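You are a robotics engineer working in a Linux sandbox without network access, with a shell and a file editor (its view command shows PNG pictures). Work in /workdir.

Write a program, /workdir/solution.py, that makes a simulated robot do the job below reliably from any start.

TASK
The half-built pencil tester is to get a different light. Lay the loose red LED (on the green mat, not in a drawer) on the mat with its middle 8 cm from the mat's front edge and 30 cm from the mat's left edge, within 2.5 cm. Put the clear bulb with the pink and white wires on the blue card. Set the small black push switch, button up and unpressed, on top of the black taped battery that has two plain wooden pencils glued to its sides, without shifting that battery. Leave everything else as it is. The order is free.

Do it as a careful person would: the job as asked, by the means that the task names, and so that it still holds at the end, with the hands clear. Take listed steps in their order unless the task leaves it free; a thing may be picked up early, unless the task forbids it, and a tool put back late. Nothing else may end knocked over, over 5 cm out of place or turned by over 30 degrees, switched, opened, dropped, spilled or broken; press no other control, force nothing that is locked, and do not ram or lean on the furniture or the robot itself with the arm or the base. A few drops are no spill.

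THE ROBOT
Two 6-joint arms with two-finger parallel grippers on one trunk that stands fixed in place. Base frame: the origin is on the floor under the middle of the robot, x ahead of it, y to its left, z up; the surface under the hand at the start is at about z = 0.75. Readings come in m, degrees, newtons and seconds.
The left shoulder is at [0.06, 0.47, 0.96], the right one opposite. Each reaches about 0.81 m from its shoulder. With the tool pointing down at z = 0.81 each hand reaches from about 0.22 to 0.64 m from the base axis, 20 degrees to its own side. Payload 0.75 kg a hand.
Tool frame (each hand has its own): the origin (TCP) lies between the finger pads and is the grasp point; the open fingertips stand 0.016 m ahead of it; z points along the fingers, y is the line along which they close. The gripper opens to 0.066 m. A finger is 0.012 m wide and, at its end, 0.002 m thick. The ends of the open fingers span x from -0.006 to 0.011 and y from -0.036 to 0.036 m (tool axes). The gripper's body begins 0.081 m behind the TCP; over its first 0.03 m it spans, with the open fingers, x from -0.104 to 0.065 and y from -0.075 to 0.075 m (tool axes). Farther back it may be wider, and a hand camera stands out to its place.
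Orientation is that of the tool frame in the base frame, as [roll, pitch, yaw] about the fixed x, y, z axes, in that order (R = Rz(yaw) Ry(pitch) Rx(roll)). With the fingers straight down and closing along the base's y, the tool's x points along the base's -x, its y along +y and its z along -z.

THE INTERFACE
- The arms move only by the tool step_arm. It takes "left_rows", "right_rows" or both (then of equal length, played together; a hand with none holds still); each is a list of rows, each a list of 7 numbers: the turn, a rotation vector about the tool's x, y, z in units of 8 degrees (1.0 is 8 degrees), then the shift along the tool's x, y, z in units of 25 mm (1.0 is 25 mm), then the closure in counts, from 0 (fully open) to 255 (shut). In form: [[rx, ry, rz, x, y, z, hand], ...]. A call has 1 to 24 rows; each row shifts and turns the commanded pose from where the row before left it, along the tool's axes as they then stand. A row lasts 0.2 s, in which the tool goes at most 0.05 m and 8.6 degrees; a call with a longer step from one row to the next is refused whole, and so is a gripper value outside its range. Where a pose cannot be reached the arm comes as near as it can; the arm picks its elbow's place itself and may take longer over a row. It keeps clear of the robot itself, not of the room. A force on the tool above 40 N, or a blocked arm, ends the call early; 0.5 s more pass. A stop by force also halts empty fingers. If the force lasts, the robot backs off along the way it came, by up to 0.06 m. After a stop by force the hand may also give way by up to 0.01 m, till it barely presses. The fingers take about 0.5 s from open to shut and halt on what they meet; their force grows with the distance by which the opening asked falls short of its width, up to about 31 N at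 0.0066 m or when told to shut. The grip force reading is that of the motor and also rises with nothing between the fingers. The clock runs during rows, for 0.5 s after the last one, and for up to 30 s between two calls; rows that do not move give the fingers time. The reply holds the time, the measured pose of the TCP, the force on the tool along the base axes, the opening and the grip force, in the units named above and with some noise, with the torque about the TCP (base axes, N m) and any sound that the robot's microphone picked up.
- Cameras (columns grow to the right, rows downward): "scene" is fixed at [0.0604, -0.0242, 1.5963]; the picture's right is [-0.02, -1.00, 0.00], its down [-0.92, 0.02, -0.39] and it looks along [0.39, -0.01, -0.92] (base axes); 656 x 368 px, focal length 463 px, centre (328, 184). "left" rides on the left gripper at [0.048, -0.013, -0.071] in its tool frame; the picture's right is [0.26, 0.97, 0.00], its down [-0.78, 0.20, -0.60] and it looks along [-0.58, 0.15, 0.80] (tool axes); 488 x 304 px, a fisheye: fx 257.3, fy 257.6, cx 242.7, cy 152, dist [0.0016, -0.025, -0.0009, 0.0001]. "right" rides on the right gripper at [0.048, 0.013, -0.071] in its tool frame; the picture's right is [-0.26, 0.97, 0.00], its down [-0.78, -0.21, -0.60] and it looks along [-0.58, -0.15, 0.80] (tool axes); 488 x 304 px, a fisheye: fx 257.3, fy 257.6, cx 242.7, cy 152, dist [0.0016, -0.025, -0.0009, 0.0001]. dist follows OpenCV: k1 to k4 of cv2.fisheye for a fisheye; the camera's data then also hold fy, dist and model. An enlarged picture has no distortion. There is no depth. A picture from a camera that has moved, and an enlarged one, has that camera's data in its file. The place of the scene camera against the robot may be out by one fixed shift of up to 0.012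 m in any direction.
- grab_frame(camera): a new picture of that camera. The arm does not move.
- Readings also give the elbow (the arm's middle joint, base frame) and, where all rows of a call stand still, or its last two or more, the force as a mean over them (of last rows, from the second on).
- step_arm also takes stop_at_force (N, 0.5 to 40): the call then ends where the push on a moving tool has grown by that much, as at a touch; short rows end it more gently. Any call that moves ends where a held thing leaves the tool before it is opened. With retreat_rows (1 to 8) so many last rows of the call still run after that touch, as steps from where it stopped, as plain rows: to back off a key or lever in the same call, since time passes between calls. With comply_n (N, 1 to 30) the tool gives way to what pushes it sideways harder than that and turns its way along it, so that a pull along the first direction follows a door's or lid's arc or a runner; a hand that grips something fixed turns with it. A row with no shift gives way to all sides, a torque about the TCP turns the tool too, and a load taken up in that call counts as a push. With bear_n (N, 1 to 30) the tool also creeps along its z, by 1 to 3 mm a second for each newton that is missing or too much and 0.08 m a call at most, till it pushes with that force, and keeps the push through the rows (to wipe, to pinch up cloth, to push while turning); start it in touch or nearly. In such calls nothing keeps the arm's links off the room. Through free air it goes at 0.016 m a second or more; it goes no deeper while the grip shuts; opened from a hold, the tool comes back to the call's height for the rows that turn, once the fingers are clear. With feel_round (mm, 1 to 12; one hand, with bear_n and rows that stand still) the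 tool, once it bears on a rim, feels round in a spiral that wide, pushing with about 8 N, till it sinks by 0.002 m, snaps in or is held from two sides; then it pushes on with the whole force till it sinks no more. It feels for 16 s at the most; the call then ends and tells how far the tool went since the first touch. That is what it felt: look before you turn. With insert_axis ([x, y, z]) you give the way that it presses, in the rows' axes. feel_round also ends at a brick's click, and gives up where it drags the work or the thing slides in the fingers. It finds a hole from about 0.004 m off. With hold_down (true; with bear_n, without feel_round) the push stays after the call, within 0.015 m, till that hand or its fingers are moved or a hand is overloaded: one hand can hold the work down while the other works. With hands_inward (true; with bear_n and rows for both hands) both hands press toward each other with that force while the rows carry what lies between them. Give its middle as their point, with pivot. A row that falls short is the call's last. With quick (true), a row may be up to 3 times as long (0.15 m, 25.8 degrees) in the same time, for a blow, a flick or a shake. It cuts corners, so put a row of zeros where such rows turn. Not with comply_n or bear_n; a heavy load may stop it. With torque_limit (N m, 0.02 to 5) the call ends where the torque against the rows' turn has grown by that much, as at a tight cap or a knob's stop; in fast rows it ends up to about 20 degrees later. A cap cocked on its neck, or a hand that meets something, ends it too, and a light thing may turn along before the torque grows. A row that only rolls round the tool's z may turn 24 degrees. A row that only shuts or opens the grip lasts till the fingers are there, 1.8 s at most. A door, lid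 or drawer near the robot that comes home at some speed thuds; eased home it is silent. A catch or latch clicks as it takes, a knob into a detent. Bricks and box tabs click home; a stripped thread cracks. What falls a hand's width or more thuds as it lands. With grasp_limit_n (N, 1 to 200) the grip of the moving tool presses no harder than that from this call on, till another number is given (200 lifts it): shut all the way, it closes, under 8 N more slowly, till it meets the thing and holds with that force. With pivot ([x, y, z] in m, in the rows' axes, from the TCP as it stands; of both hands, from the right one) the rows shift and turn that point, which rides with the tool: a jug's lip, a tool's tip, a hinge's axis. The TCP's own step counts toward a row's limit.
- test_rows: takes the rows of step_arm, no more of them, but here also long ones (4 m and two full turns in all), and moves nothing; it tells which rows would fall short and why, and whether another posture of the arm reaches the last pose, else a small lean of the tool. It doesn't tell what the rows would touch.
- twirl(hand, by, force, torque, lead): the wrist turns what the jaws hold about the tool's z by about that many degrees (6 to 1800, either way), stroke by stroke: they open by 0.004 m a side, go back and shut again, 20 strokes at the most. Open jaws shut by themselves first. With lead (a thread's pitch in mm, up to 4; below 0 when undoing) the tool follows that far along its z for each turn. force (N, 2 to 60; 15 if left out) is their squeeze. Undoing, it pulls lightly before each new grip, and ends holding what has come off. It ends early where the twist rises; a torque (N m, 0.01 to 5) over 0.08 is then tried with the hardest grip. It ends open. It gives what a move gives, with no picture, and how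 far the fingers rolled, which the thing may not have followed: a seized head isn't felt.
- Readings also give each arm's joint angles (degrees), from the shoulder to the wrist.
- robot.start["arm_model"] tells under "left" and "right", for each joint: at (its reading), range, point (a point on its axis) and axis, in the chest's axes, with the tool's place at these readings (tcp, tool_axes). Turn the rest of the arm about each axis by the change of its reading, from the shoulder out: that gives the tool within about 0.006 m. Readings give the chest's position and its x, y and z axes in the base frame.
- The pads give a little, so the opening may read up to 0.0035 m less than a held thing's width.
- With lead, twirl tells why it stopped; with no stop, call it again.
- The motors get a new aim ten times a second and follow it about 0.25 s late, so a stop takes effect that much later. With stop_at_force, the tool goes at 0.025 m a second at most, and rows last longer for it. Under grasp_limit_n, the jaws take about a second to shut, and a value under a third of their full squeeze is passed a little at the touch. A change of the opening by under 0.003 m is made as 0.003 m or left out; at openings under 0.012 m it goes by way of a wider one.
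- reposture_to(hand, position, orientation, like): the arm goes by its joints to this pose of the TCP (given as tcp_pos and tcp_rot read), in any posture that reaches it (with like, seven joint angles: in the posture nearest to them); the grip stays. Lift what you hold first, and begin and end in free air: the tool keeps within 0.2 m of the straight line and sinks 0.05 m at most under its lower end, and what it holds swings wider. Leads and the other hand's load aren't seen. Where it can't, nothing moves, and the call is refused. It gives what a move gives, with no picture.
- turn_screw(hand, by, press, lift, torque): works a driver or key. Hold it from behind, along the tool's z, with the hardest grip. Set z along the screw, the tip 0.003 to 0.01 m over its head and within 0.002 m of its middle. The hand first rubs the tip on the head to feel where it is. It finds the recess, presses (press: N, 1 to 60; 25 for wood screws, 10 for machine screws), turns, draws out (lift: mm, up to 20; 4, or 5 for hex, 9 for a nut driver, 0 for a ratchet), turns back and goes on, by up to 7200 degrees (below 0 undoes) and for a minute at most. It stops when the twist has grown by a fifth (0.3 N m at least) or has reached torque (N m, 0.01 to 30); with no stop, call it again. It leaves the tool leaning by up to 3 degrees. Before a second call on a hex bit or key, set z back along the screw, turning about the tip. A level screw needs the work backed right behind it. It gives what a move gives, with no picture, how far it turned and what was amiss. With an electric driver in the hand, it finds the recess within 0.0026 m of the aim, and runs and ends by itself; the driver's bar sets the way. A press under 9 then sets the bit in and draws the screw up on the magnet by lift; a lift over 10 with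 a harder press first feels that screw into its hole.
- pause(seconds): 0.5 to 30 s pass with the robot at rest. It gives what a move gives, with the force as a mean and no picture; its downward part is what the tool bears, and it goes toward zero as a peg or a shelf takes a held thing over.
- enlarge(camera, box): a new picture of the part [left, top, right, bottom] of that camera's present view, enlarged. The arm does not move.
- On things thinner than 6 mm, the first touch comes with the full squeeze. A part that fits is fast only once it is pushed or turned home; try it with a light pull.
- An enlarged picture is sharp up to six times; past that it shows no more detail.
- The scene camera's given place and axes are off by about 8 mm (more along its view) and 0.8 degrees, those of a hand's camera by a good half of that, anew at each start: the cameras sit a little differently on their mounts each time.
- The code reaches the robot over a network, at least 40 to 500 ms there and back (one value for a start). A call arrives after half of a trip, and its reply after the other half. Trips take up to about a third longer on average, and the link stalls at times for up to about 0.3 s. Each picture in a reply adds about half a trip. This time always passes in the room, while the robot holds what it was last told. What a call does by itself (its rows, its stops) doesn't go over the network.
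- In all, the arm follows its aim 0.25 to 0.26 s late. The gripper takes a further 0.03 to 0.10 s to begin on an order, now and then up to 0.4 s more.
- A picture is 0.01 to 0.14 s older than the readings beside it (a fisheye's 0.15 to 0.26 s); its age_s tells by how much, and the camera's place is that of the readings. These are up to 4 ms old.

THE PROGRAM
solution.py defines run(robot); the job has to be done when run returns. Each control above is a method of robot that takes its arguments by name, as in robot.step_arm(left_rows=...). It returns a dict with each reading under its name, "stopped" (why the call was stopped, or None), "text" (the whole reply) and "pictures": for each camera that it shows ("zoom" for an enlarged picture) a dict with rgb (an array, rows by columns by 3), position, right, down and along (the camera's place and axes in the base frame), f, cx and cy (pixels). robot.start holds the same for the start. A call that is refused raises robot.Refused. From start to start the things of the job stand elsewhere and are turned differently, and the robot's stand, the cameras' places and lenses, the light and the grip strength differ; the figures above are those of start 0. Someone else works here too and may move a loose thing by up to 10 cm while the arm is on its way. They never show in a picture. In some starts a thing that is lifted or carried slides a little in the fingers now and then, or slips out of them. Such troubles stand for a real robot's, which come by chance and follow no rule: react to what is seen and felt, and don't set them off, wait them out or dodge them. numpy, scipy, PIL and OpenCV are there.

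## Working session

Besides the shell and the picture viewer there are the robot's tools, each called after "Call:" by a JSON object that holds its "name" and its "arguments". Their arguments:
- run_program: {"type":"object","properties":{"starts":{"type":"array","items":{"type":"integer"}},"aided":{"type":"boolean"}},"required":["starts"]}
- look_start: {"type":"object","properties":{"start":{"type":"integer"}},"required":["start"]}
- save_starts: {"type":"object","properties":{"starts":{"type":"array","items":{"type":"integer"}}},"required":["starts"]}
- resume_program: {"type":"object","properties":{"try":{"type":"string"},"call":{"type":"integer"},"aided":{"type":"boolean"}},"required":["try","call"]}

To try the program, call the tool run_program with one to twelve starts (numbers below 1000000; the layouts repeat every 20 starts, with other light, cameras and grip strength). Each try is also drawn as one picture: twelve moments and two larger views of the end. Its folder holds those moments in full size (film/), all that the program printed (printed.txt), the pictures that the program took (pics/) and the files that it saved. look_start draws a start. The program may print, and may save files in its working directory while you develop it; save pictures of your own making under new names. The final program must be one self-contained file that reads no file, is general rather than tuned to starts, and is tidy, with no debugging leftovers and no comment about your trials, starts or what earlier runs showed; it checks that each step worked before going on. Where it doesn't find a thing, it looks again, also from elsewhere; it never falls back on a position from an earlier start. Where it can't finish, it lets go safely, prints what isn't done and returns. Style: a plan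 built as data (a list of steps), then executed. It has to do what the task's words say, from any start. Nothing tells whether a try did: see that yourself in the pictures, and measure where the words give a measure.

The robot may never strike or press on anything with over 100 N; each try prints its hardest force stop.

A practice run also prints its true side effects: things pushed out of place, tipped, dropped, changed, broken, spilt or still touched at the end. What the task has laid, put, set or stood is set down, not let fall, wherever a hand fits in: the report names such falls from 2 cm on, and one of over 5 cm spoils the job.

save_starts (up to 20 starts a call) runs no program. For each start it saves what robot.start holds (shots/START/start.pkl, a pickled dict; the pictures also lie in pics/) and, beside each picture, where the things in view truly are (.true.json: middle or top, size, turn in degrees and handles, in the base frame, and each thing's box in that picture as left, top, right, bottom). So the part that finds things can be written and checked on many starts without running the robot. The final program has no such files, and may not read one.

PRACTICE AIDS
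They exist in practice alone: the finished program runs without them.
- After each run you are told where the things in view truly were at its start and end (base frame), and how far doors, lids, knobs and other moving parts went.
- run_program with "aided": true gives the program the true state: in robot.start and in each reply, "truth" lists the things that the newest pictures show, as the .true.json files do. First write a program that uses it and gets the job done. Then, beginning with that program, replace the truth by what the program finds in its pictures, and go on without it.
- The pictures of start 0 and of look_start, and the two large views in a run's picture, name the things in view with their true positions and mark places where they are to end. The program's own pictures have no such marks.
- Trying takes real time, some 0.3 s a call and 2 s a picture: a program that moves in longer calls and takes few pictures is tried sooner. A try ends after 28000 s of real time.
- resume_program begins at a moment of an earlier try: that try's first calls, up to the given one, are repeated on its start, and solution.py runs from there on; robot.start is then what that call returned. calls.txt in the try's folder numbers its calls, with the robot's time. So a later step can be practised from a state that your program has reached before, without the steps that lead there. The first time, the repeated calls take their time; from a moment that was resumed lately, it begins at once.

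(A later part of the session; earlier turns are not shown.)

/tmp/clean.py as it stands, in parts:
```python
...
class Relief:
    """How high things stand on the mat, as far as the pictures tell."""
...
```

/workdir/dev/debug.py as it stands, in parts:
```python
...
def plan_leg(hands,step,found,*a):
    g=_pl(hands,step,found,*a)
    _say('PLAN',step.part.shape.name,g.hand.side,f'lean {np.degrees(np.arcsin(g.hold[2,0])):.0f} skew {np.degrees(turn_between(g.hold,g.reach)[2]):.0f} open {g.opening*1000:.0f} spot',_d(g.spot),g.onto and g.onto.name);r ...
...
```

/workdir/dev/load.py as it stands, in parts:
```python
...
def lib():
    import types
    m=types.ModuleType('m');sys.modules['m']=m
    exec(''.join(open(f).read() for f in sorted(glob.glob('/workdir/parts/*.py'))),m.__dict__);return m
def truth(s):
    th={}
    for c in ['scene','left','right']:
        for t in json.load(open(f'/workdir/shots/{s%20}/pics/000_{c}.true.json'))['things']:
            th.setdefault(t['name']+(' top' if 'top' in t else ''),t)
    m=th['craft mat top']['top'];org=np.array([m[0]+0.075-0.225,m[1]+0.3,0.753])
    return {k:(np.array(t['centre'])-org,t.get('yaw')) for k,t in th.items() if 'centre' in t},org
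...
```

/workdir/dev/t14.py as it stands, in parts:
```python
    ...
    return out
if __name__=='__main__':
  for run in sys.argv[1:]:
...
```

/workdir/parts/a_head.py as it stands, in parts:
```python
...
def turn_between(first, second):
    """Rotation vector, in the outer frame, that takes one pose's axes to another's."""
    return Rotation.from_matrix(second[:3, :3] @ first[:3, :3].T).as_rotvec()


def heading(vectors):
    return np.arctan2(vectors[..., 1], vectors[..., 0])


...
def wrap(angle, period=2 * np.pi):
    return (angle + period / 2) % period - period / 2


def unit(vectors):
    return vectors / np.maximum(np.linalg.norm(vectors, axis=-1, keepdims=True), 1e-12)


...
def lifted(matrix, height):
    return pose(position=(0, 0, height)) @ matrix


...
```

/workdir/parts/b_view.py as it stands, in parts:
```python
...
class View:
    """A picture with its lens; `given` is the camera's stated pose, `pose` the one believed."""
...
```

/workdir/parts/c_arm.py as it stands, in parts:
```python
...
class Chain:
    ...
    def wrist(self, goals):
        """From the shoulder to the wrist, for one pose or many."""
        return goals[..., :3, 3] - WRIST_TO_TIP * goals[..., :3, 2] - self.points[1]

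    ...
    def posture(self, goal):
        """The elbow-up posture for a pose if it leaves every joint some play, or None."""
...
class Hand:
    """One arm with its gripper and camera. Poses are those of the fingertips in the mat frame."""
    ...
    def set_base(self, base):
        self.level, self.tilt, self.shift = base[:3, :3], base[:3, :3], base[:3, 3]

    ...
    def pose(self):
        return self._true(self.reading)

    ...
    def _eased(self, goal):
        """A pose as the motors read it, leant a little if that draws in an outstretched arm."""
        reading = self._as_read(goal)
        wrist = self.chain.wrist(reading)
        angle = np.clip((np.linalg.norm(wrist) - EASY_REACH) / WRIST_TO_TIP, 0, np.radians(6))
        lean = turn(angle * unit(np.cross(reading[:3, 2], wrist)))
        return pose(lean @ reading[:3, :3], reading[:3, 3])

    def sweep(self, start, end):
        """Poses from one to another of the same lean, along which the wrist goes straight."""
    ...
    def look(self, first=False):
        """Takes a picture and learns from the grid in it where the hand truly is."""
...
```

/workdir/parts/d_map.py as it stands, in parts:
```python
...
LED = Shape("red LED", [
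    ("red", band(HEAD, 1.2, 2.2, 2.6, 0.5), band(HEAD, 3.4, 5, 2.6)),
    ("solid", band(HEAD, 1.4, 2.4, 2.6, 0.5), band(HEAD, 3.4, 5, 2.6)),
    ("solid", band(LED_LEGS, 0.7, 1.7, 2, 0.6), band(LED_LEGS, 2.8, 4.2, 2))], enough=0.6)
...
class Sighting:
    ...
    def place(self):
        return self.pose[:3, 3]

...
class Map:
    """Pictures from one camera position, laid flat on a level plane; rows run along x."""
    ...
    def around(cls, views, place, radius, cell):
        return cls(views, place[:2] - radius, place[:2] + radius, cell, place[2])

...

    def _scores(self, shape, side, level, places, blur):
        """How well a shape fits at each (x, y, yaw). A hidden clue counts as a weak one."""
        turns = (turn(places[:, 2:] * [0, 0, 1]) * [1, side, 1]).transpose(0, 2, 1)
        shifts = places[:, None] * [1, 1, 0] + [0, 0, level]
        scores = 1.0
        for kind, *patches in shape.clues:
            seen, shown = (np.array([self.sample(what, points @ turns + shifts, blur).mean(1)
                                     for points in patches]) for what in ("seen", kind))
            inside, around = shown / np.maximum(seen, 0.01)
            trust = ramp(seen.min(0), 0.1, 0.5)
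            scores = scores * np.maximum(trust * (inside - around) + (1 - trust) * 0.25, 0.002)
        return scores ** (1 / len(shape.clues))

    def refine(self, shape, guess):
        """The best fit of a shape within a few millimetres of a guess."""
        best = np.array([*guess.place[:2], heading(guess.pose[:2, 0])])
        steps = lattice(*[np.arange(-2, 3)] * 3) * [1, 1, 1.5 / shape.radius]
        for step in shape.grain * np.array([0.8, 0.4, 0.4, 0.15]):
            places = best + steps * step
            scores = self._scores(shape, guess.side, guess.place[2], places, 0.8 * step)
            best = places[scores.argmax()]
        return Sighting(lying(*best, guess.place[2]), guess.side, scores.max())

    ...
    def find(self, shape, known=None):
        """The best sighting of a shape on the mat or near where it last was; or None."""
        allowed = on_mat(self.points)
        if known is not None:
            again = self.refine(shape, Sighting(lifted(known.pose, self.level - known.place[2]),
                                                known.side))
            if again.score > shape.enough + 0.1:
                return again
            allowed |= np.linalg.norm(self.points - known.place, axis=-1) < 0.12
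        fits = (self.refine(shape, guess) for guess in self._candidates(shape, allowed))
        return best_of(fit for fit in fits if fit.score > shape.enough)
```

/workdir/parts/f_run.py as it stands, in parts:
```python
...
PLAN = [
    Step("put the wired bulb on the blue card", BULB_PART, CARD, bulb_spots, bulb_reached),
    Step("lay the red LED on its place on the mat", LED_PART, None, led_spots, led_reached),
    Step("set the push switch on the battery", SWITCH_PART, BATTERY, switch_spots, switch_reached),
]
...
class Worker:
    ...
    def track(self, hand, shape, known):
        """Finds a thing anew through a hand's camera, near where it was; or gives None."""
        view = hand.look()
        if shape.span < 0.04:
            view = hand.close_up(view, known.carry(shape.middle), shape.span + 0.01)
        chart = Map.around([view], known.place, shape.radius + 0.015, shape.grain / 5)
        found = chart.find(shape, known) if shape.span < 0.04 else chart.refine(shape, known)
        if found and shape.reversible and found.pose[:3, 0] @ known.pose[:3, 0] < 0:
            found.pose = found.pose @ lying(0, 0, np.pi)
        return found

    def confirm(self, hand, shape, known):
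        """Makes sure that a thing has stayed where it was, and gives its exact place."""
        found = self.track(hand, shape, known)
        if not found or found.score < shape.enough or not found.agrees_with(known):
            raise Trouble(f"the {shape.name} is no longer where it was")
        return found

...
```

View /workdir/runs/025_start77/tracks.jpg

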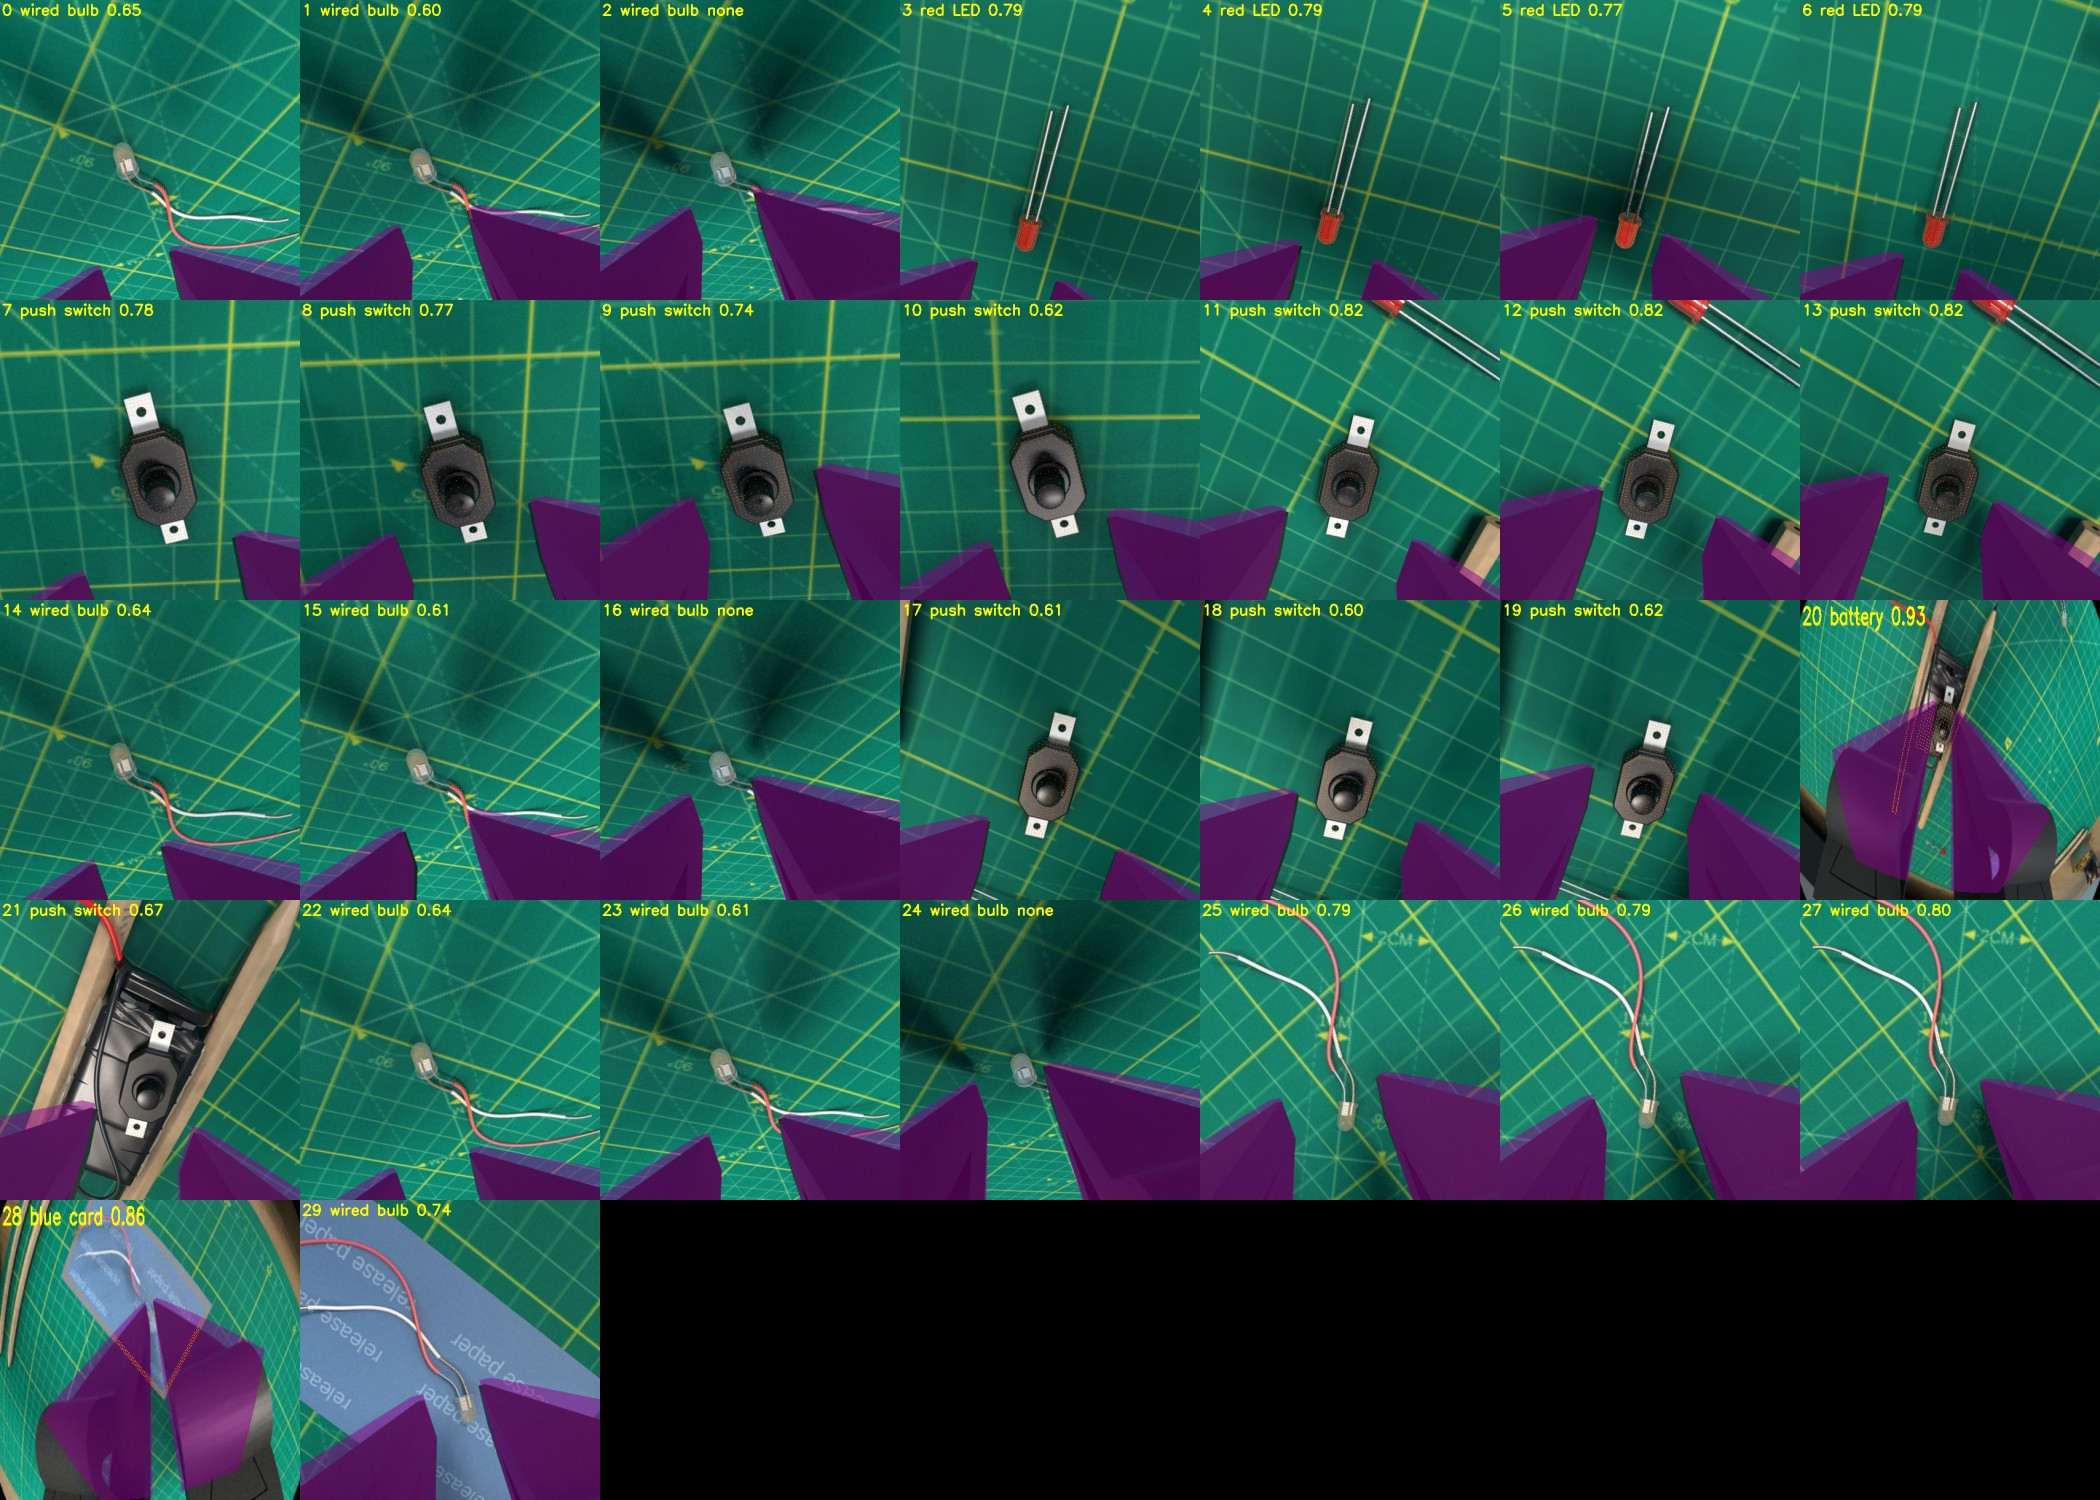

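```bash
cd /workdir; cat parts/*.py > /tmp/old_sol.py; python3 - <<'E'
def sub(p,a,b):
    s=open(p).read();assert s.count(a)==1,(p,a,s.count(a));open(p,'w').write(s.replace(a,b))
p='parts/d_map.py'
sub(p,'''    def _scores(self, shape, side, level, places, blur):
        """How well a shape fits at each (x, y, yaw). A hidden clue counts as a weak one."""''','''    def _scores(self, shape, side, level, places, blur, hidden):
        """How well a shape fits at each (x, y, yaw); `hidden` is the score of a clue not seen."""''')
sub(p,'(1 - trust) * 0.25, 0.002)','(1 - trust) * hidden, 0.002)')
sub(p,'def refine(self, shape, guess):','def refine(self, shape, guess, hidden=0.25):')
sub(p,'places, 0.8 * step)','places, 0.8 * step, hidden)')
sub(p,'''            again = self.refine(shape, Sighting(lifted(known.pose, self.level - known.place[2]),
                                                known.side))
''','''            guess = Sighting(lifted(known.pose, self.level - known.place[2]), known.side)
            again = self.refine(shape, guess, hidden=shape.enough + 0.07)
''')
E
cat parts/*.py > /tmp/new_sol.py; cat > dev/t30.py <<'E'
import sys,glob,pickle,numpy as np
sys.path.insert(0,'/tmp')
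import old_sol,new_sol
np.set_printoptions(precision=1,suppress=True)
def go(S,rec):
    d,name,P,side=rec
    v=S.View.__new__(S.View);v.__dict__.update(d)
    sh={'wired bulb':S.BULB,'red LED':S.LED,'push switch':S.SWITCH if P[2,3]<0.01 else S.SWITCH_ON_TOP}.get(name)
    if sh is None: return False
    k=S.Sighting(P,side)
    return S.Map.around([v],k.place,sh.radius+0.015,sh.grain/5).find(sh,k)
def s(r,P): return 'none' if r is None else f'{r.score:.2f} d{(r.place-P[:3,3])[:2]*1000} {np.degrees(new_sol.wrap(new_sol.heading(r.pose[:3,0])-new_sol.heading(P[:3,0]))):.0f}'
for f in sorted(glob.glob('runs/02[45]_*/recs.pkl')):
    for i,rec in enumerate(pickle.load(open(f,'rb'))['tracks']):
        a=go(old_sol,rec)
        if a is False: continue
        b=go(new_sol,rec)
        if a is None or b is None or abs(a.score-b.score)>0.03 or np.abs(a.pose-b.pose).max()>0.02: print(f[5:16],i,rec[1],s(a,rec[2]),'|',s(b,rec[2]))
E
python3 dev/t30.py
```

```text
024_start62 0 wired bulb 0.53 d[-0.5 -0.3] -0 | 0.61 d[-0.4 -0.2] -0
024_start62 1 wired bulb 0.48 d[ 0.5 -0. ] 2 | 0.61 d[0.5 0. ] 2
024_start62 2 wired bulb 0.50 d[-0. -0.] 0 | 0.63 d[0.3 0. ] 2
024_start62 4 wired bulb none | 0.56 d[1.3 4. ] -1
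024_start62 9 push switch none | none
024_start63 1 wired bulb 0.47 d[ 0.2 -0. ] 1 | 0.59 d[ 0.3 -0.1] 1
024_start63 2 wired bulb 0.59 d[-0.3 -0.2] -1 | 0.61 d[-0.5  0.5] 1
024_start63 13 push switch none | none
024_start67 13 push switch none | none
024_start68 0 wired bulb 0.47 d[ 0.2 -0.5] -3 | 0.62 d[ 0.2 -0.2] -1
024_start68 1 wired bulb 0.49 d[-0.2  0.8] 5 | 0.62 d[-0.2  0.8] 6
024_start68 4 wired bulb 0.47 d[0.9 1. ] 3 | 0.59 d[1. 1.] 3
025_start70 0 wired bulb 0.56 d[ 0.3 -0.2] 1 | 0.66 d[ 0.5 -0.2] 2
025_start70 1 wired bulb 0.52 d[ 0.1 -0. ] 1 | 0.65 d[0. 0.] 1
025_start70 2 wired bulb 0.64 d[-0.4  0.3] -2 | 0.65 d[0.  0.2] -1
025_start70 4 wired bulb 0.46 d[1.4 1.1] -0 | 0.58 d[1.4 1.1] 0
025_start72 9 push switch none | none
025_start73 0 wired bulb 0.59 d[0. 0.] -0 | 0.64 d[0.2 0. ] 0
025_start73 1 wired bulb 0.50 d[ 0.5 -0.2] 3 | 0.63 d[ 0.5 -0.2] 3
025_start73 2 wired bulb 0.61 d[-0.3  0.5] -3 | 0.64 d[0.3 0.3] 0
025_start75 9 push switch none | none
025_start77 2 wired bulb none | none
025_start77 16 wired bulb none | 0.54 d[0.5 0.7] 2
025_start77 24 wired bulb none | none
025_start79 1 wired bulb 0.49 d[-0.2  0.6] 2 | 0.60 d[-0.3  0.6] 2
025_start79 2 wired bulb 0.48 d[-0.1 -0.2] -0 | 0.61 d[ 0.  -0.3] 0
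```

View /workdir/v/a.png

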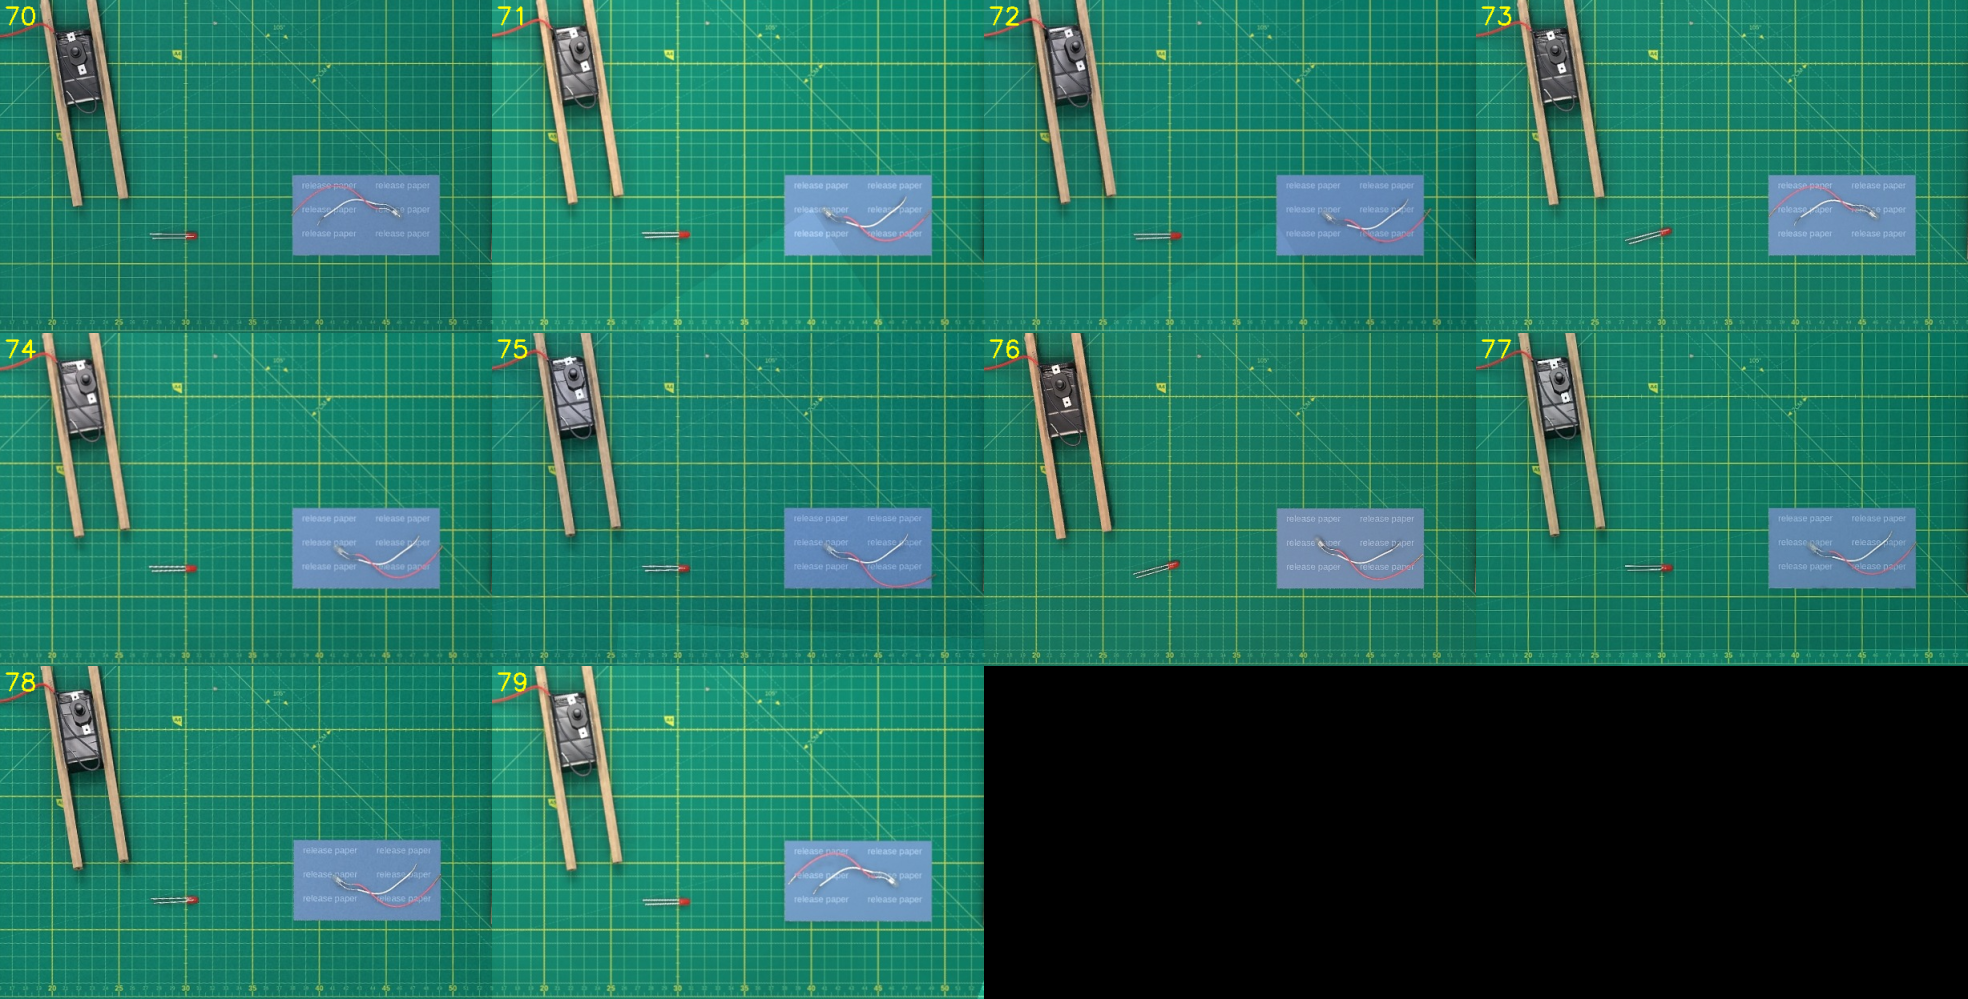

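```bash
cd /workdir; python3 - <<'E'
def sub(p,a,b):
    s=open(p).read();assert s.count(a)==1,(p,a,s.count(a));open(p,'w').write(s.replace(a,b))
p='parts/d_map.py'
sub(p,'again = self.refine(shape, guess, hidden=shape.enough + 0.07)','again = self.refine(shape, guess)')
p='parts/f_run.py'
sub(p,'''        """Finds a thing anew through a hand's camera, near where it was; or gives None."""
        view = hand.look()
        if shape.span < 0.04:
''','''        """The best fit of a thing through a hand's camera, near where it was. Where the fingers
        hide much of it, the rest decides."""
        view, small = hand.look(), shape.span < 0.04
        if small:
''')
sub(p,'''        found = chart.find(shape, known) if shape.span < 0.04 else chart.refine(shape, known)
        if found and shape.reversible and''','''        found = chart.find(shape, known) if small else None
        found = found or chart.refine(shape, known, hidden=shape.enough - 0.02)
        if shape.reversible and''')
sub(p,'if not found or found.score < shape.enough or','if found.score < shape.enough or')
E
cat parts/*.py > /tmp/new_sol.py; python3 - <<'E'
s=open('dev/t30.py').read()
s=s.replace("    return S.Map.around([v],k.place,sh.radius+0.015,sh.grain/5).find(sh,k)","""    c=S.Map.around([v],k.place,sh.radius+0.015,sh.grain/5);r=c.find(sh,k)
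    return r if r or S is old_sol else c.refine(sh,k,hidden=sh.enough-0.02)""")
s=s.replace("runs/02[45]_*","runs/0[12]*")
open('dev/t30.py','w').write(s)
E
python3 dev/t30.py | cut -c1-110
```

```text
010_start26 9 push switch none | 0.00 d[-4.  -3.8] -20
012_start49 17 push switch none | 0.00 d[-4.2 -4.2] -23
013_start16 5 red LED none | 0.34 d[ 3.  -0.4] -5
013_start16 6 push switch none | 0.00 d[-4.2 -4.2] -23
014_start18 8 red LED none | 0.48 d[-1.4  0.5] 6
014_start18 9 red LED none | 0.48 d[0.2 0. ] 0
014_start18 10 red LED none | 0.46 d[-0.3 -0.3] 0
014_start18 11 push switch none | 0.00 d[-1.  -3.4] 16
014_start18 12 red LED none | 0.48 d[-1.7  2.3] 5
014_start18 13 red LED none | 0.46 d[0. 0.] 0
014_start18 17 red LED none | 0.49 d[-1.   1.1] 6
014_start18 18 red LED none | 0.49 d[0. 0.] 1
014_start18 19 red LED none | 0.48 d[0. 0.] 0
014_start18 25 red LED none | 0.48 d[-1.9  1.9] 6
014_start18 26 red LED none | 0.47 d[0.2 0.2] -1
014_start18 27 red LED none | 0.47 d[-0.2 -0.2] 1
014_start18 31 red LED none | 0.34 d[ 0.8 -0.4] -4
017_start18 13 push switch none | 0.00 d[-1.  -0.2] 16
017_start19 8 push switch none | 0.00 d[3.  3.7] 5
021_start23 13 push switch none | 0.00 d[-4.2 -4.2] -23
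024_start62 4 wired bulb none | 0.51 d[1.3 3.8] -1
024_start62 9 push switch none | 0.00 d[1.7 1.7] -10
024_start63 13 push switch none | 0.00 d[-0.6  3.4] -18
024_start67 13 push switch none | 0.00 d[ 0.8 -1. ] 13
025_start72 9 push switch none | 0.00 d[-4.2 -4.2] -23
025_start75 9 push switch none | 0.00 d[-3.8 -3.5] -23
025_start77 2 wired bulb none | 0.49 d[1.  1.3] 3
025_start77 16 wired bulb none | 0.50 d[0.5 0.7] 2
025_start77 24 wired bulb none | 0.48 d[0. 0.] 1
```

```bash
cd /workdir; cat dev/offmat.py; grep -A12 "track 13" runs/025_start77/log.txt | cut -c1-150; cp -r parts parts_025
```

```text
# test: first put the LED off the mat's left edge; later lose the switch in mid-carry once
def _off_spots(found):
    return [(lying(0.13, 0.012, yaw, -0.003), 0.0) for yaw in np.radians([-75,-90,-105])]
_pl2=plan_leg
def plan_leg(hands,step,found,*a):
    global holds
    if step.words!='off': return _pl2(hands,step,found,*a)
    h0=holds;holds=lambda p:[(h,c) for h,c in h0(p) if h[0,0]<0]
    try: return _pl2(hands,step,found,*a)
    finally: holds=h0
_wt=work_through
def work_through(worker,plan):
    global on_mat
    worker.survey()
    st=Step('off',LED_PART,None,_off_spots,lambda f:False)
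    try: worker.advance(st)
    except Trouble as e: print('off:',e)
    worker.sightings[LED]=Sighting(lying(0.1,-0.06,0));_say('=== real job')
    return _wt(worker,plan)
_c0=Worker.carry;_lost=[]
def _c1(s,hand,part,*a):
    if part is SWITCH_PART and not _lost:
        _lost.append(1)
        hand.move(lifted(hand.pose,0.014))
        hand.set_opening(0.02);hand.set_opening(0)
    return _c0(s,hand,part,*a)
Worker.carry=_c1
  track 13 push switch [ 119.6 -300.6    0. ] 16 sc 0.82 d [-0.2  0.   0. ] 0
219s move l 1 to [ 119.5 -300.7    1.8] -164 miss [0.7 0.1 0.7] 0.3deg op 23.8 G 0.0
LAND [0.5 0.5 0.4]
open 0 -> 0.0123 G 9.0 t 221.6
open 0 -> 0.0126 G 4.9 t 223.0
!! move Stopped('the left arm was stopped: stopped in row 6 (left hand): the held thing left the tool; the commanded pose is now the measured one')
open 0 -> 0.0 G 0.1 t 227.0
open 0 -> 0.0 G 0.0 t 228.4
open 0.007 -> 0.0059 G 0.2 t 229.7
233s move l 1 to [ 119.5 -300.7   80. ] -164 miss [ 1.8 -3.2 14.3] 1.3deg op 5.9 G 0.2
!! advance Stopped('the left arm was stopped: stopped in row 6 (left hand): the held thing left the tool; the commanded pose is now the measured one')
survey 4
  find wired bulb [ 311.  -292.3    0. ] -137 sc 0.55 1
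```

```bash
cd /workdir; cat parts/*.py dev/debug.py dev/offmat.py > solution.py; python3 -c "import solution"
```

```text
(no output)
```

Call:
{"name": "run_program", "arguments": {"starts": [77]}}

```text
start 77: the program ran to its end; ended at 2371 s after 1374 calls; force stops 0; side effects: none; picture: runs/026_start77/film.png
truly, at the start (base frame, m): push switch middle [0.456, -0.068, 0.756], turned -167.0 degrees; taped battery middle [0.427, 0.073, 0.762], turned -81.0 degrees; release card middle [0.32, -0.14, 0.753], turned -90.0 degrees; led middle [0.326, 0.248, 0.756], turned -90.0 degrees; craft mat top [0.374, 0.005, 0.753], turned -90.0 degrees; tester button middle [0.439, 0.376, 0.777], slid to -0.0 (shut 0.0, open 0.002); wire middle [0.467, 0.159, 0.756]; finished pencil tester middle [0.441, 0.381, 0.762], turned -15.0 degrees; glued pencil middle [0.41, 0.088, 0.762], turned 9.0 degrees; wire middle [0.419, 0.075, 0.772]; battery clip middle [0.453, 0.077, 0.762], turned -81.0 degrees; glued pencil middle [0.414, 0.053, 0.762], turned 9.0 degrees; battery meter middle [0.57, 0.385, 0.762], turned -98.0 degrees; pencil middle [0.373, -0.24, 0.756], turned -2.0 degrees; push switch button middle [0.456, -0.068, 0.762], slid to -0.0 (shut 0.0, open 0.002); pencil middle [0.378, -0.27, 0.756], turned 2.0 degrees
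truly, at the end (base frame, m): push switch middle [0.44, 0.073, 0.774], turned -158.0 degrees; taped battery middle [0.427, 0.073, 0.762], turned -81.0 degrees; release card middle [0.32, -0.14, 0.753], turned -90.0 degrees; led middle [0.353, 0.331, 0.753], turned -90.0 degrees; craft mat top [0.374, 0.005, 0.753], turned -90.0 degrees; soldering iron middle [0.414, -0.506, 0.784], turned -90.0 degrees; beech block middle [0.403, 0.611, 0.754], turned -103.0 degrees; soldering iron stand middle [0.415, -0.49, 0.773], turned -90.0 degrees; acrylic bar middle [0.437, 0.594, 0.752], turned -88.0 degrees; steel bar middle [0.471, 0.618, 0.752], turned -96.0 degrees; glass test dish middle [0.445, 0.72, 0.765], turned -90.0 degrees; brass wool tin middle [0.42, -0.326, 0.766], turned -90.0 degrees; copper strip middle [0.505, 0.6, 0.751], turned -81.0 degrees; finished pencil tester middle [0.441, 0.381, 0.762], turned -15.0 degrees; pencil middle [0.378, -0.27, 0.756], turned 2.0 degrees; water beaker middle [0.44, 0.825, 0.796], turned -90.0 degrees
truly, parts that move: tester button slides from 0 (shut) to 2 (open) mm: -0 at the start, -0 to -0 on the way, -0 at the end; push switch button slides from 0 (shut) to 2 (open) mm: -0 at the start, -0 to -0 on the way, -0 at the end; shavings drawer slides from 0 (shut) to 48 (open) mm: -0 at the start, -0 to -0 on the way, -0 at the end; glue gun trigger slides from 0 (shut) to 10 (open) mm: -0 at the start, -0 to -0 on the way, -0 at the end
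Trying to put the wired bulb on the blue card: the right arm cannot reach there.
Trying to lay the red LED on its place on the mat: the red LED is not to be seen.
Trying to set the push switch on the battery: the push switch is no longer where it was.
Trying to put the wired bulb on the blue card: the right arm cannot reach there.
Trying to lay the red LED on its place on the mat: the red LED is not to be seen.
Trying to set the push switch on the battery: the push switch is not between the fingers.
Trying to put the wired bulb on the blue card: the right arm cannot reach there.
Trying to lay the red LED on its place on the mat: the red LED is not to be seen.
Trying to put the wired bulb on the blue card: the right arm cannot reach there.
Trying to lay the red LED on its place on the mat: the red LED is not to be seen.
Trying to put the wired bulb on the blue card: the right arm cannot reach there.
Trying to lay the red LED on its place on the mat: the red LED is not to be seen.
Not done: put the wired bulb on the blue card.
Not done: lay the red LED on its place on the mat.
```

```bash
cd /workdir; grep -n -E "PLAN|!!|LAND|survey|===" runs/026_start77/log.txt | cut -c1-130 | head -50; n=$(grep -n "PLAN wired" runs/026_start77/log.txt | head -1 | cut -d: -f1); sed -n "$n,+24p" runs/026_start77/log.txt | cut -c1-150
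```

```text
7:survey 0
11:PLAN red LED left lean 0 skew 0 open 16 spot [130.  12.  -3.] -90 None
21:LAND [-0.6 -0.8  0.1]
28:LAND [-1.2  0.4 -0.8]
33:=== real job
34:survey 1
56:PLAN wired bulb right lean -30 skew 0 open 16 spot [-24.    0.    0.8] 140 blue card
66:LAND [-0.8 -1.1  0.5]
71:!! move Trouble('the right arm cannot reach there')
76:LAND [0.8 0.8 1.5]
81:!! advance Trouble('the right arm cannot reach there')
82:survey 2
107:!! advance Trouble('the red LED is not to be seen')
108:survey 3
131:PLAN push switch right lean -8 skew 0 open 24 spot [ 140. -300.    0.] 15 None
136:!! advance Trouble('the push switch is no longer where it was')
137:survey 4
159:PLAN wired bulb right lean -30 skew 0 open 16 spot [-24.    0.    0.8] 140 blue card
168:LAND [ 1.  -0.3  0.7]
173:!! move Trouble('the right arm cannot reach there')
179:LAND [0.3 0.1 0.7]
184:!! advance Trouble('the right arm cannot reach there')
185:survey 5
206:!! advance Trouble('the red LED is not to be seen')
207:survey 6
230:PLAN push switch right lean 0 skew 0 open 24 spot [ 100. -320.    0.] 15 None
239:LAND [ 0.3 -0.1  0.4]
250:!! advance Trouble('the push switch is not between the fingers')
251:survey 7
273:PLAN wired bulb right lean -30 skew 0 open 16 spot [-24.    0.    0.8] 140 blue card
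284:LAND [0.7 0.6 0.8]
289:!! move Trouble('the right arm cannot reach there')
295:LAND [1.2 1.2 0.7]
300:!! advance Trouble('the right arm cannot reach there')
301:survey 8
323:!! advance Trouble('the red LED is not to be seen')
324:survey 9
347:PLAN push switch right lean -30 skew 0 open 24 spot [ 9.5 -3.8 18. ] 10 battery
356:LAND [ 0.4  1.3 -0.1]
366:LAND [1.4 0.7 1.1]
371:survey 10
392:PLAN wired bulb right lean -30 skew 0 open 16 spot [-24.    0.    0.8] 140 blue card
401:LAND [-0.4 -0.3  0.9]
406:!! move Trouble('the right arm cannot reach there')
411:LAND [-0.5 -0.4 -1. ]
416:!! advance Trouble('the right arm cannot reach there')
417:survey 11
442:!! advance Trouble('the red LED is not to be seen')
443:survey 12
466:PLAN wired bulb right lean -30 skew 0 open 16 spot [-24.    0.    0.8] 140 blue card
PLAN wired bulb right lean -30 skew 0 open 16 spot [-24.    0.    0.8] 140 blue card
open 0.0162 -> 0.0168 G 0.0 t 223.0
230s move r 1 to [ 313.4 -289.9   38.4] -137 miss [-0.6 -0.8 -0.8] 1.7deg op 16.8 G 0.0
  look [-0.8 -1.3 -1.2] [-0.   0.4  0.2]
  track 4 wired bulb [ 310.7 -291.8    0. ] -138 sc 0.65 d [-0.2  0.5  0. ] -0
233s move r 1 to [ 313.3 -289.5   24.4] -138 miss [1.2 0.8 1.6] 2.3deg op 16.8 G 0.0
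  track 5 wired bulb [ 310.9 -291.8    0. ] -137 sc 0.63 d [0.2 0.  0. ] 0
237s move r 1 to [ 313.4 -289.4   12.4] -137 miss [-0.7 -1.  -3.2] 1.7deg op 16.8 G 0.1
  track 6 wired bulb [ 310.9 -291.5    0. ] -136 sc 0.43 d [-0.   0.3  0. ] 1
241s move r 1 to [ 313.4 -289.1    2.4] -136 miss [-0.6 -1.1  0.6] 1.8deg op 16.5 G 0.0
LAND [-0.8 -1.1  0.5]
open 0 -> 0.0045 G 11.6 t 244.1
open 0 -> 0.0048 G 4.5 t 245.4
247s move r 1 to [ 313.  -287.7   14.8] -137 miss [-1.1 -2.8 -3. ] 0.5deg op 5.0 G 3.8
252s move r 10 to [ 260.5 -362.4   22.9] -134 miss [ 0.2  0.1 -1.6] 0.3deg op 5.0 G 5.2
!! move Trouble('the right arm cannot reach there')
254s move r 1 to [ 260.5 -361.7   33.5] -135 miss [-0.6 -0.8 -2. ] 0.3deg op 5.0 G 4.9
259s move r 11 to [ 313.9 -288.6   22.8] -136 miss [-1.7 -0.1 -0.5] 1.9deg op 5.0 G 4.8
262s move r 1 to [ 313.9 -288.6   11.9] -136 miss [1.  1.1 1.8] 2.8deg op 5.0 G 4.6
265s move r 1 to [ 313.9 -288.6    3.9] -136 miss [1.1 1.  1.6] 2.8deg op 5.0 G 4.3
LAND [0.8 0.8 1.5]
open 0.012199999999999999 -> 0.0118 G 0.0 t 267.8
270s move r 1 to [ 315.  -287.6   34.3] -137 miss [ 0.9  0.2 -0.9] 0.1deg op 11.8 G 0.1
  track 7 wired bulb [ 312.3 -291.     0. ] -136 sc 0.63 d [1.4 0.5 0. ] 0
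274s move r 1 to [ 316.2 -287.3   80. ] -137 miss [ 1.2 -0.3  1.9] 1.3deg op 11.8 G 0.0
```

```bash
cd /workdir; cat dev/mc.py | head -70; ls shots | tr '\n' ' '; grep -E "PLAN wired|find wired" runs/026_start77/log.txt | cut -c1-100 | uniq | tail -12
```

```text
import sys,pickle,time;sys.path.insert(0,'dev')
from load import *
import types
L=lib();np.set_printoptions(precision=3,suppress=True)
rng=np.random.default_rng(0)
m=L.Map(tiles(L,17),*L.WORK_AREA,0.0006)
F={sh:m.find(sh) for sh in(L.BATTERY,L.CARD)};F[None]=L.Sighting(np.eye(4))
print(F[L.BATTERY])
P=m.points;m.kinds['solid'][(P[...,1]<-0.27)&(P[...,1]>-0.5)&(P[...,0]>0.15)]=0;m.kinds['solid'][(P[...,0]>0.29)]=0;m.kinds['solid'][(P[...,0]<0.15)&(P[...,1]>-0.15)&(P[...,1]<-0.01)]=0
for step in L.PLAN:
  name={'wired bulb':None,'red LED':'led','push switch':'push switch'}[step.part.shape.name]
  if name is None: continue
  res=[]
  for it in range(int(sys.argv[1])):
    s=it%20;T,org=truth(s);st=pickle.load(open(f'shots/{s}/start.pkl','rb'))
    H=[L.Hand(types.SimpleNamespace(start=st),x) for x in('left','right')]
    for h in H:h.set_base(L.pose(position=-org))
    a=rng.uniform(0,6.28);d=rng.uniform(0.04,0.1)*(it>=20);p=T[name][0][:2]+d*np.array([np.cos(a),np.sin(a)])
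    if abs(p[1]+0.232)<0.05 and 0.08<p[0]<0.28: continue
    f=L.Sighting(L.lying(*p,np.radians(T[name][1]+(0 if name=='led' else 0))))
    r=L.Relief([m],F[L.BATTERY],step.part,f);out=f'{s} {name} d{d*100:.0f} base{(p+org[:2])} '
    ok=False
    for k in range(3):
        try:g=L.plan_leg(H,step,f,F[step.onto],r,F[L.CARD],[])
        except L.Trouble as e: out+='FAIL';break
        lean=np.degrees(np.arcsin(g.hold[2,0]));sk=np.degrees(L.turn_between(g.hold,g.reach)[2]);D=F[g.onto].pose@g.spot
        rc=lambda P:np.linalg.norm(g.hand.chain.wrist(g.hand._as_read(P)))
        out+=f'{g.hand.side[0]} l{lean:.0f} sk{sk:.0f} r{rc(f.pose@g.reach):.3f},{rc(D@g.hold):.3f} '
        f=L.Sighting(D,f.side)
        if step.reached(L.Sighting(np.linalg.inv(F[step.onto].pose)@D)):ok=True;break
        out+='| '
    res.append(ok)
    if not ok or (it<20 and name!='led'):print(out)
  print(name,np.mean(res),len(res))
0 1 10 11 12 13 14 15 16 17 18 19 2 3 4 5 6 7 8 9   find wired bulb [ 314.2 -290.8    0. ] -135 sc 0.56 1
  find wired bulb [ 314.2 -290.6    0. ] -135 sc 0.57 1
PLAN wired bulb right lean -30 skew 0 open 16 spot [-24.    0.    0.8] 140 blue card
  find wired bulb [ 316.4 -289.6    0. ] -133 sc 0.54 1
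  find wired bulb [ 316.4 -289.6    0. ] -134 sc 0.55 1
  find wired bulb [ 316.4 -289.6    0. ] -134 sc 0.54 1
PLAN wired bulb right lean -30 skew 0 open 16 spot [-24.    0.    0.8] 140 blue card
  find wired bulb [ 317.3 -289.3    0. ] -129 sc 0.53 1
  find wired bulb [ 317.3 -289.1    0. ] -129 sc 0.54 1
PLAN wired bulb right lean -30 skew 0 open 16 spot [-24.    0.    0.8] 140 blue card
  find wired bulb [ 317.5 -288.8    0. ] -127 sc 0.56 1
  find wired bulb [ 317.5 -288.8    0. ] -127 sc 0.57 1
```

```bash
cd /workdir; cat dev/load.py | head -40; cat > dev/pl.py <<'E'
import sys,pickle,glob,types;sys.path.insert(0,'dev')
from load import *
L=lib();np.set_printoptions(precision=1,suppress=True,linewidth=160)
def scene(s):
    f=glob.glob(f'runs/02[45]_start{60+s}/recs.pkl')[0];vs=[]
    for d in pickle.load(open(f,'rb'))['first'][0]:
        v=L.View.__new__(L.View);v.__dict__.update(d);v.clear=np.full(v.rgb.shape[:2],255,np.uint8);vs.append(v)
    m=L.Map(vs,*L.WORK_AREA,0.0006)
    try: F=pickle.load(open(f'/tmp/F{s}.pkl','rb'))
    except Exception:
        F={sh.name:(lambda r:(r.pose,r.side))(m.find(sh)) for sh in(L.BATTERY,L.CARD,L.LED,L.BULB,L.SWITCH)};pickle.dump(F,open(f'/tmp/F{s}.pkl','wb'))
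    F={sh:L.Sighting(*F[sh.name]) for sh in(L.BATTERY,L.CARD,L.LED,L.BULB,L.SWITCH)};F[None]=L.Sighting(np.eye(4))
    T,org=truth(s);st=pickle.load(open(f'shots/{s}/start.pkl','rb'))
    H=[L.Hand(types.SimpleNamespace(start=st),x) for x in('left','right')]
    for h in H:h.set_base(L.pose(position=-org))
    return m,F,H
if __name__=='__main__':
    m,F,H=scene(17);step=L.PLAN[0];f=F[L.BULB];r=L.Relief([m],F[L.BATTERY],step.part,f)
    print(np.degrees(H[1].chain.limits).T)
    failed=[]
    for k in range(6):
        g=L.plan_leg(H,step,f,F[step.onto],r,F[L.CARD],failed);failed.append(g)
        print(g.hand.side,np.degrees(np.arcsin(g.hold[2,0])).round(),np.degrees(L.turn_between(g.hold,g.reach)[2]).round(),g.spot[:3,3]*1000,g.onto and g.onto.name)
        for P in g.hand.sweep(f.pose@g.hold,F[g.onto].pose@g.spot@g.hold)[[0,10,-10,-1]]:
            R=g.hand._eased(P);c=g.hand.chain;lim=c.limits.copy();c.limits=lim*10
            j=c.posture(R);c.limits=lim
            if k==0: print('   ',None if j is None else np.degrees(j),c.posture(R) is not None,np.linalg.norm(c.wrist(R)).round(3))
E
python3 dev/pl.py
```

```text
import json,glob,numpy as np,os,sys
from PIL import Image
def pic(f):
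    d=json.load(open(f[:-4]+'.json'));d={k:(np.array(v) if isinstance(v,list) else v) for k,v in d.items()}
    d['rgb']=np.array(Image.open(f).convert('RGB'));return d
class Replay:
    def __init__(s,run):
        s.f=[f for f in sorted(glob.glob(run+'/pics/*.png')) if not os.path.basename(f).startswith('000')]
    def grab_frame(s,camera): return {'pictures':{camera:pic(s.f.pop(0))}}
    def enlarge(s,camera,box): return {'pictures':{'zoom':pic(s.f.pop(0))}}
def lib():
    import types
    m=types.ModuleType('m');sys.modules['m']=m
    exec(''.join(open(f).read() for f in sorted(glob.glob('/workdir/parts/*.py'))),m.__dict__);return m
def truth(s):
    th={}
    for c in ['scene','left','right']:
        for t in json.load(open(f'/workdir/shots/{s%20}/pics/000_{c}.true.json'))['things']:
            th.setdefault(t['name']+(' top' if 'top' in t else ''),t)
    m=th['craft mat top']['top'];org=np.array([m[0]+0.075-0.225,m[1]+0.3,0.753])
    return {k:(np.array(t['centre'])-org,t.get('yaw')) for k,t in th.items() if 'centre' in t},org
_D={}
def tiles(L,s):
    import pickle
    if not _D: _D.update(pickle.load(open('/workdir/dev/tiles.pkl','rb')))
    out=[]
    for d in _D[s]:
        v=L.View.__new__(L.View);v.__dict__=d;v.clear=np.full(v.rgb.shape[:2],255,np.uint8);out.append(v)
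    return out
[[-175. -104.    2. -175. -105. -175.]
 [ 175.   70.  178.  175.  126.  175.]]
right -30.0 0.0 [-24.    0.    0.8] blue card
    [46.  60.9 51.4 -2.8 35.7  5.1] True 0.566
    [46.7 44.1 85.2 -2.3 20.8  3.5] True 0.481
    None False 0.38
    None False 0.298
right -30.0 0.0 [-24.    0.    0.8] blue card
right -30.0 0.0 [-24.    0.    0.8] blue card
right 23.0 24.0 [24.   0.   0.8] blue card
right 23.0 24.0 [24.   0.   0.8] blue card
right 23.0 24.0 [24.   0.   0.8] blue card
```

```bash
cd /workdir; cat > dev/t31.py <<'E'
from pl import *
np.set_printoptions(precision=3)
m,F,H=scene(17)
for h in H:
    c=h.chain;print(c.points-c.points[1]);print(c.axes)
    print(np.linalg.norm(c.points[2]-c.points[1]),np.linalg.norm(c.points[4]-c.points[2]),np.degrees(np.arccos(L.unit(c.points[4]-c.points[2])@c.axes[3])),np.degrees(c.home))
E
cd dev; cd ..; PYTHONPATH=dev python3 dev/t31.py
```

```text
Traceback (most recent call last):
  File "/workdir/dev/t31.py", line 1, in <module>
    from pl import *
  File "/workdir/dev/pl.py", line 3, in <module>
    L=lib();np.set_printoptions(precision=1,suppress=True,linewidth=160)
  File "/workdir/dev/load.py", line 14, in lib
    exec(''.join(open(f).read() for f in sorted(glob.glob('/workdir/parts/*.py'))),m.__dict__);return m
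    ~~~~^^^^^^^^^^^^^^^^^^^^^^^^^^^^^^^^^^^^^^^^^^^^^^^^^^^^^^^^^^^^^^^^^^^^^^^^^^^^^^^^^^^^^^
  File "<string>", line 11, in <module>
ModuleNotFoundError: No module named 'cv2'
```

```bash
cd /workdir; python3 dev/t31.py
```

```text
[[ 0.     0.    -0.048]
 [ 0.     0.     0.   ]
 [ 0.118 -0.112  0.259]
 [ 0.258 -0.245  0.207]
 [ 0.328 -0.312  0.181]
 [ 0.327 -0.311  0.077]]
[[ 0.     0.    -1.   ]
 [ 0.689  0.725  0.   ]
 [ 0.689  0.725  0.   ]
 [-0.7    0.665  0.259]
 [ 0.689  0.725  0.001]
 [ 0.01  -0.01   1.   ]]
0.30579113787027895 0.3000472462796484 179.98429771131794 [43.53 21.   83.98 -0.05 75.82 43.42]
[[ 0.     0.    -0.048]
 [ 0.     0.     0.   ]
 [ 0.08   0.101  0.277]
 [ 0.205  0.257  0.28 ]
 [ 0.268  0.335  0.281]
 [ 0.267  0.334  0.176]]
[[ 0.     0.     1.   ]
 [-0.781  0.624  0.   ]
 [-0.781  0.624  0.   ]
 [ 0.624  0.781  0.011]
 [-0.781  0.624 -0.   ]
 [-0.005 -0.007 -1.   ]]
0.30586828864725424 0.2999822328072114 0.013267319521382593 [51.37 13.69 75.67 -0.01 91.17 51.2 ]
```

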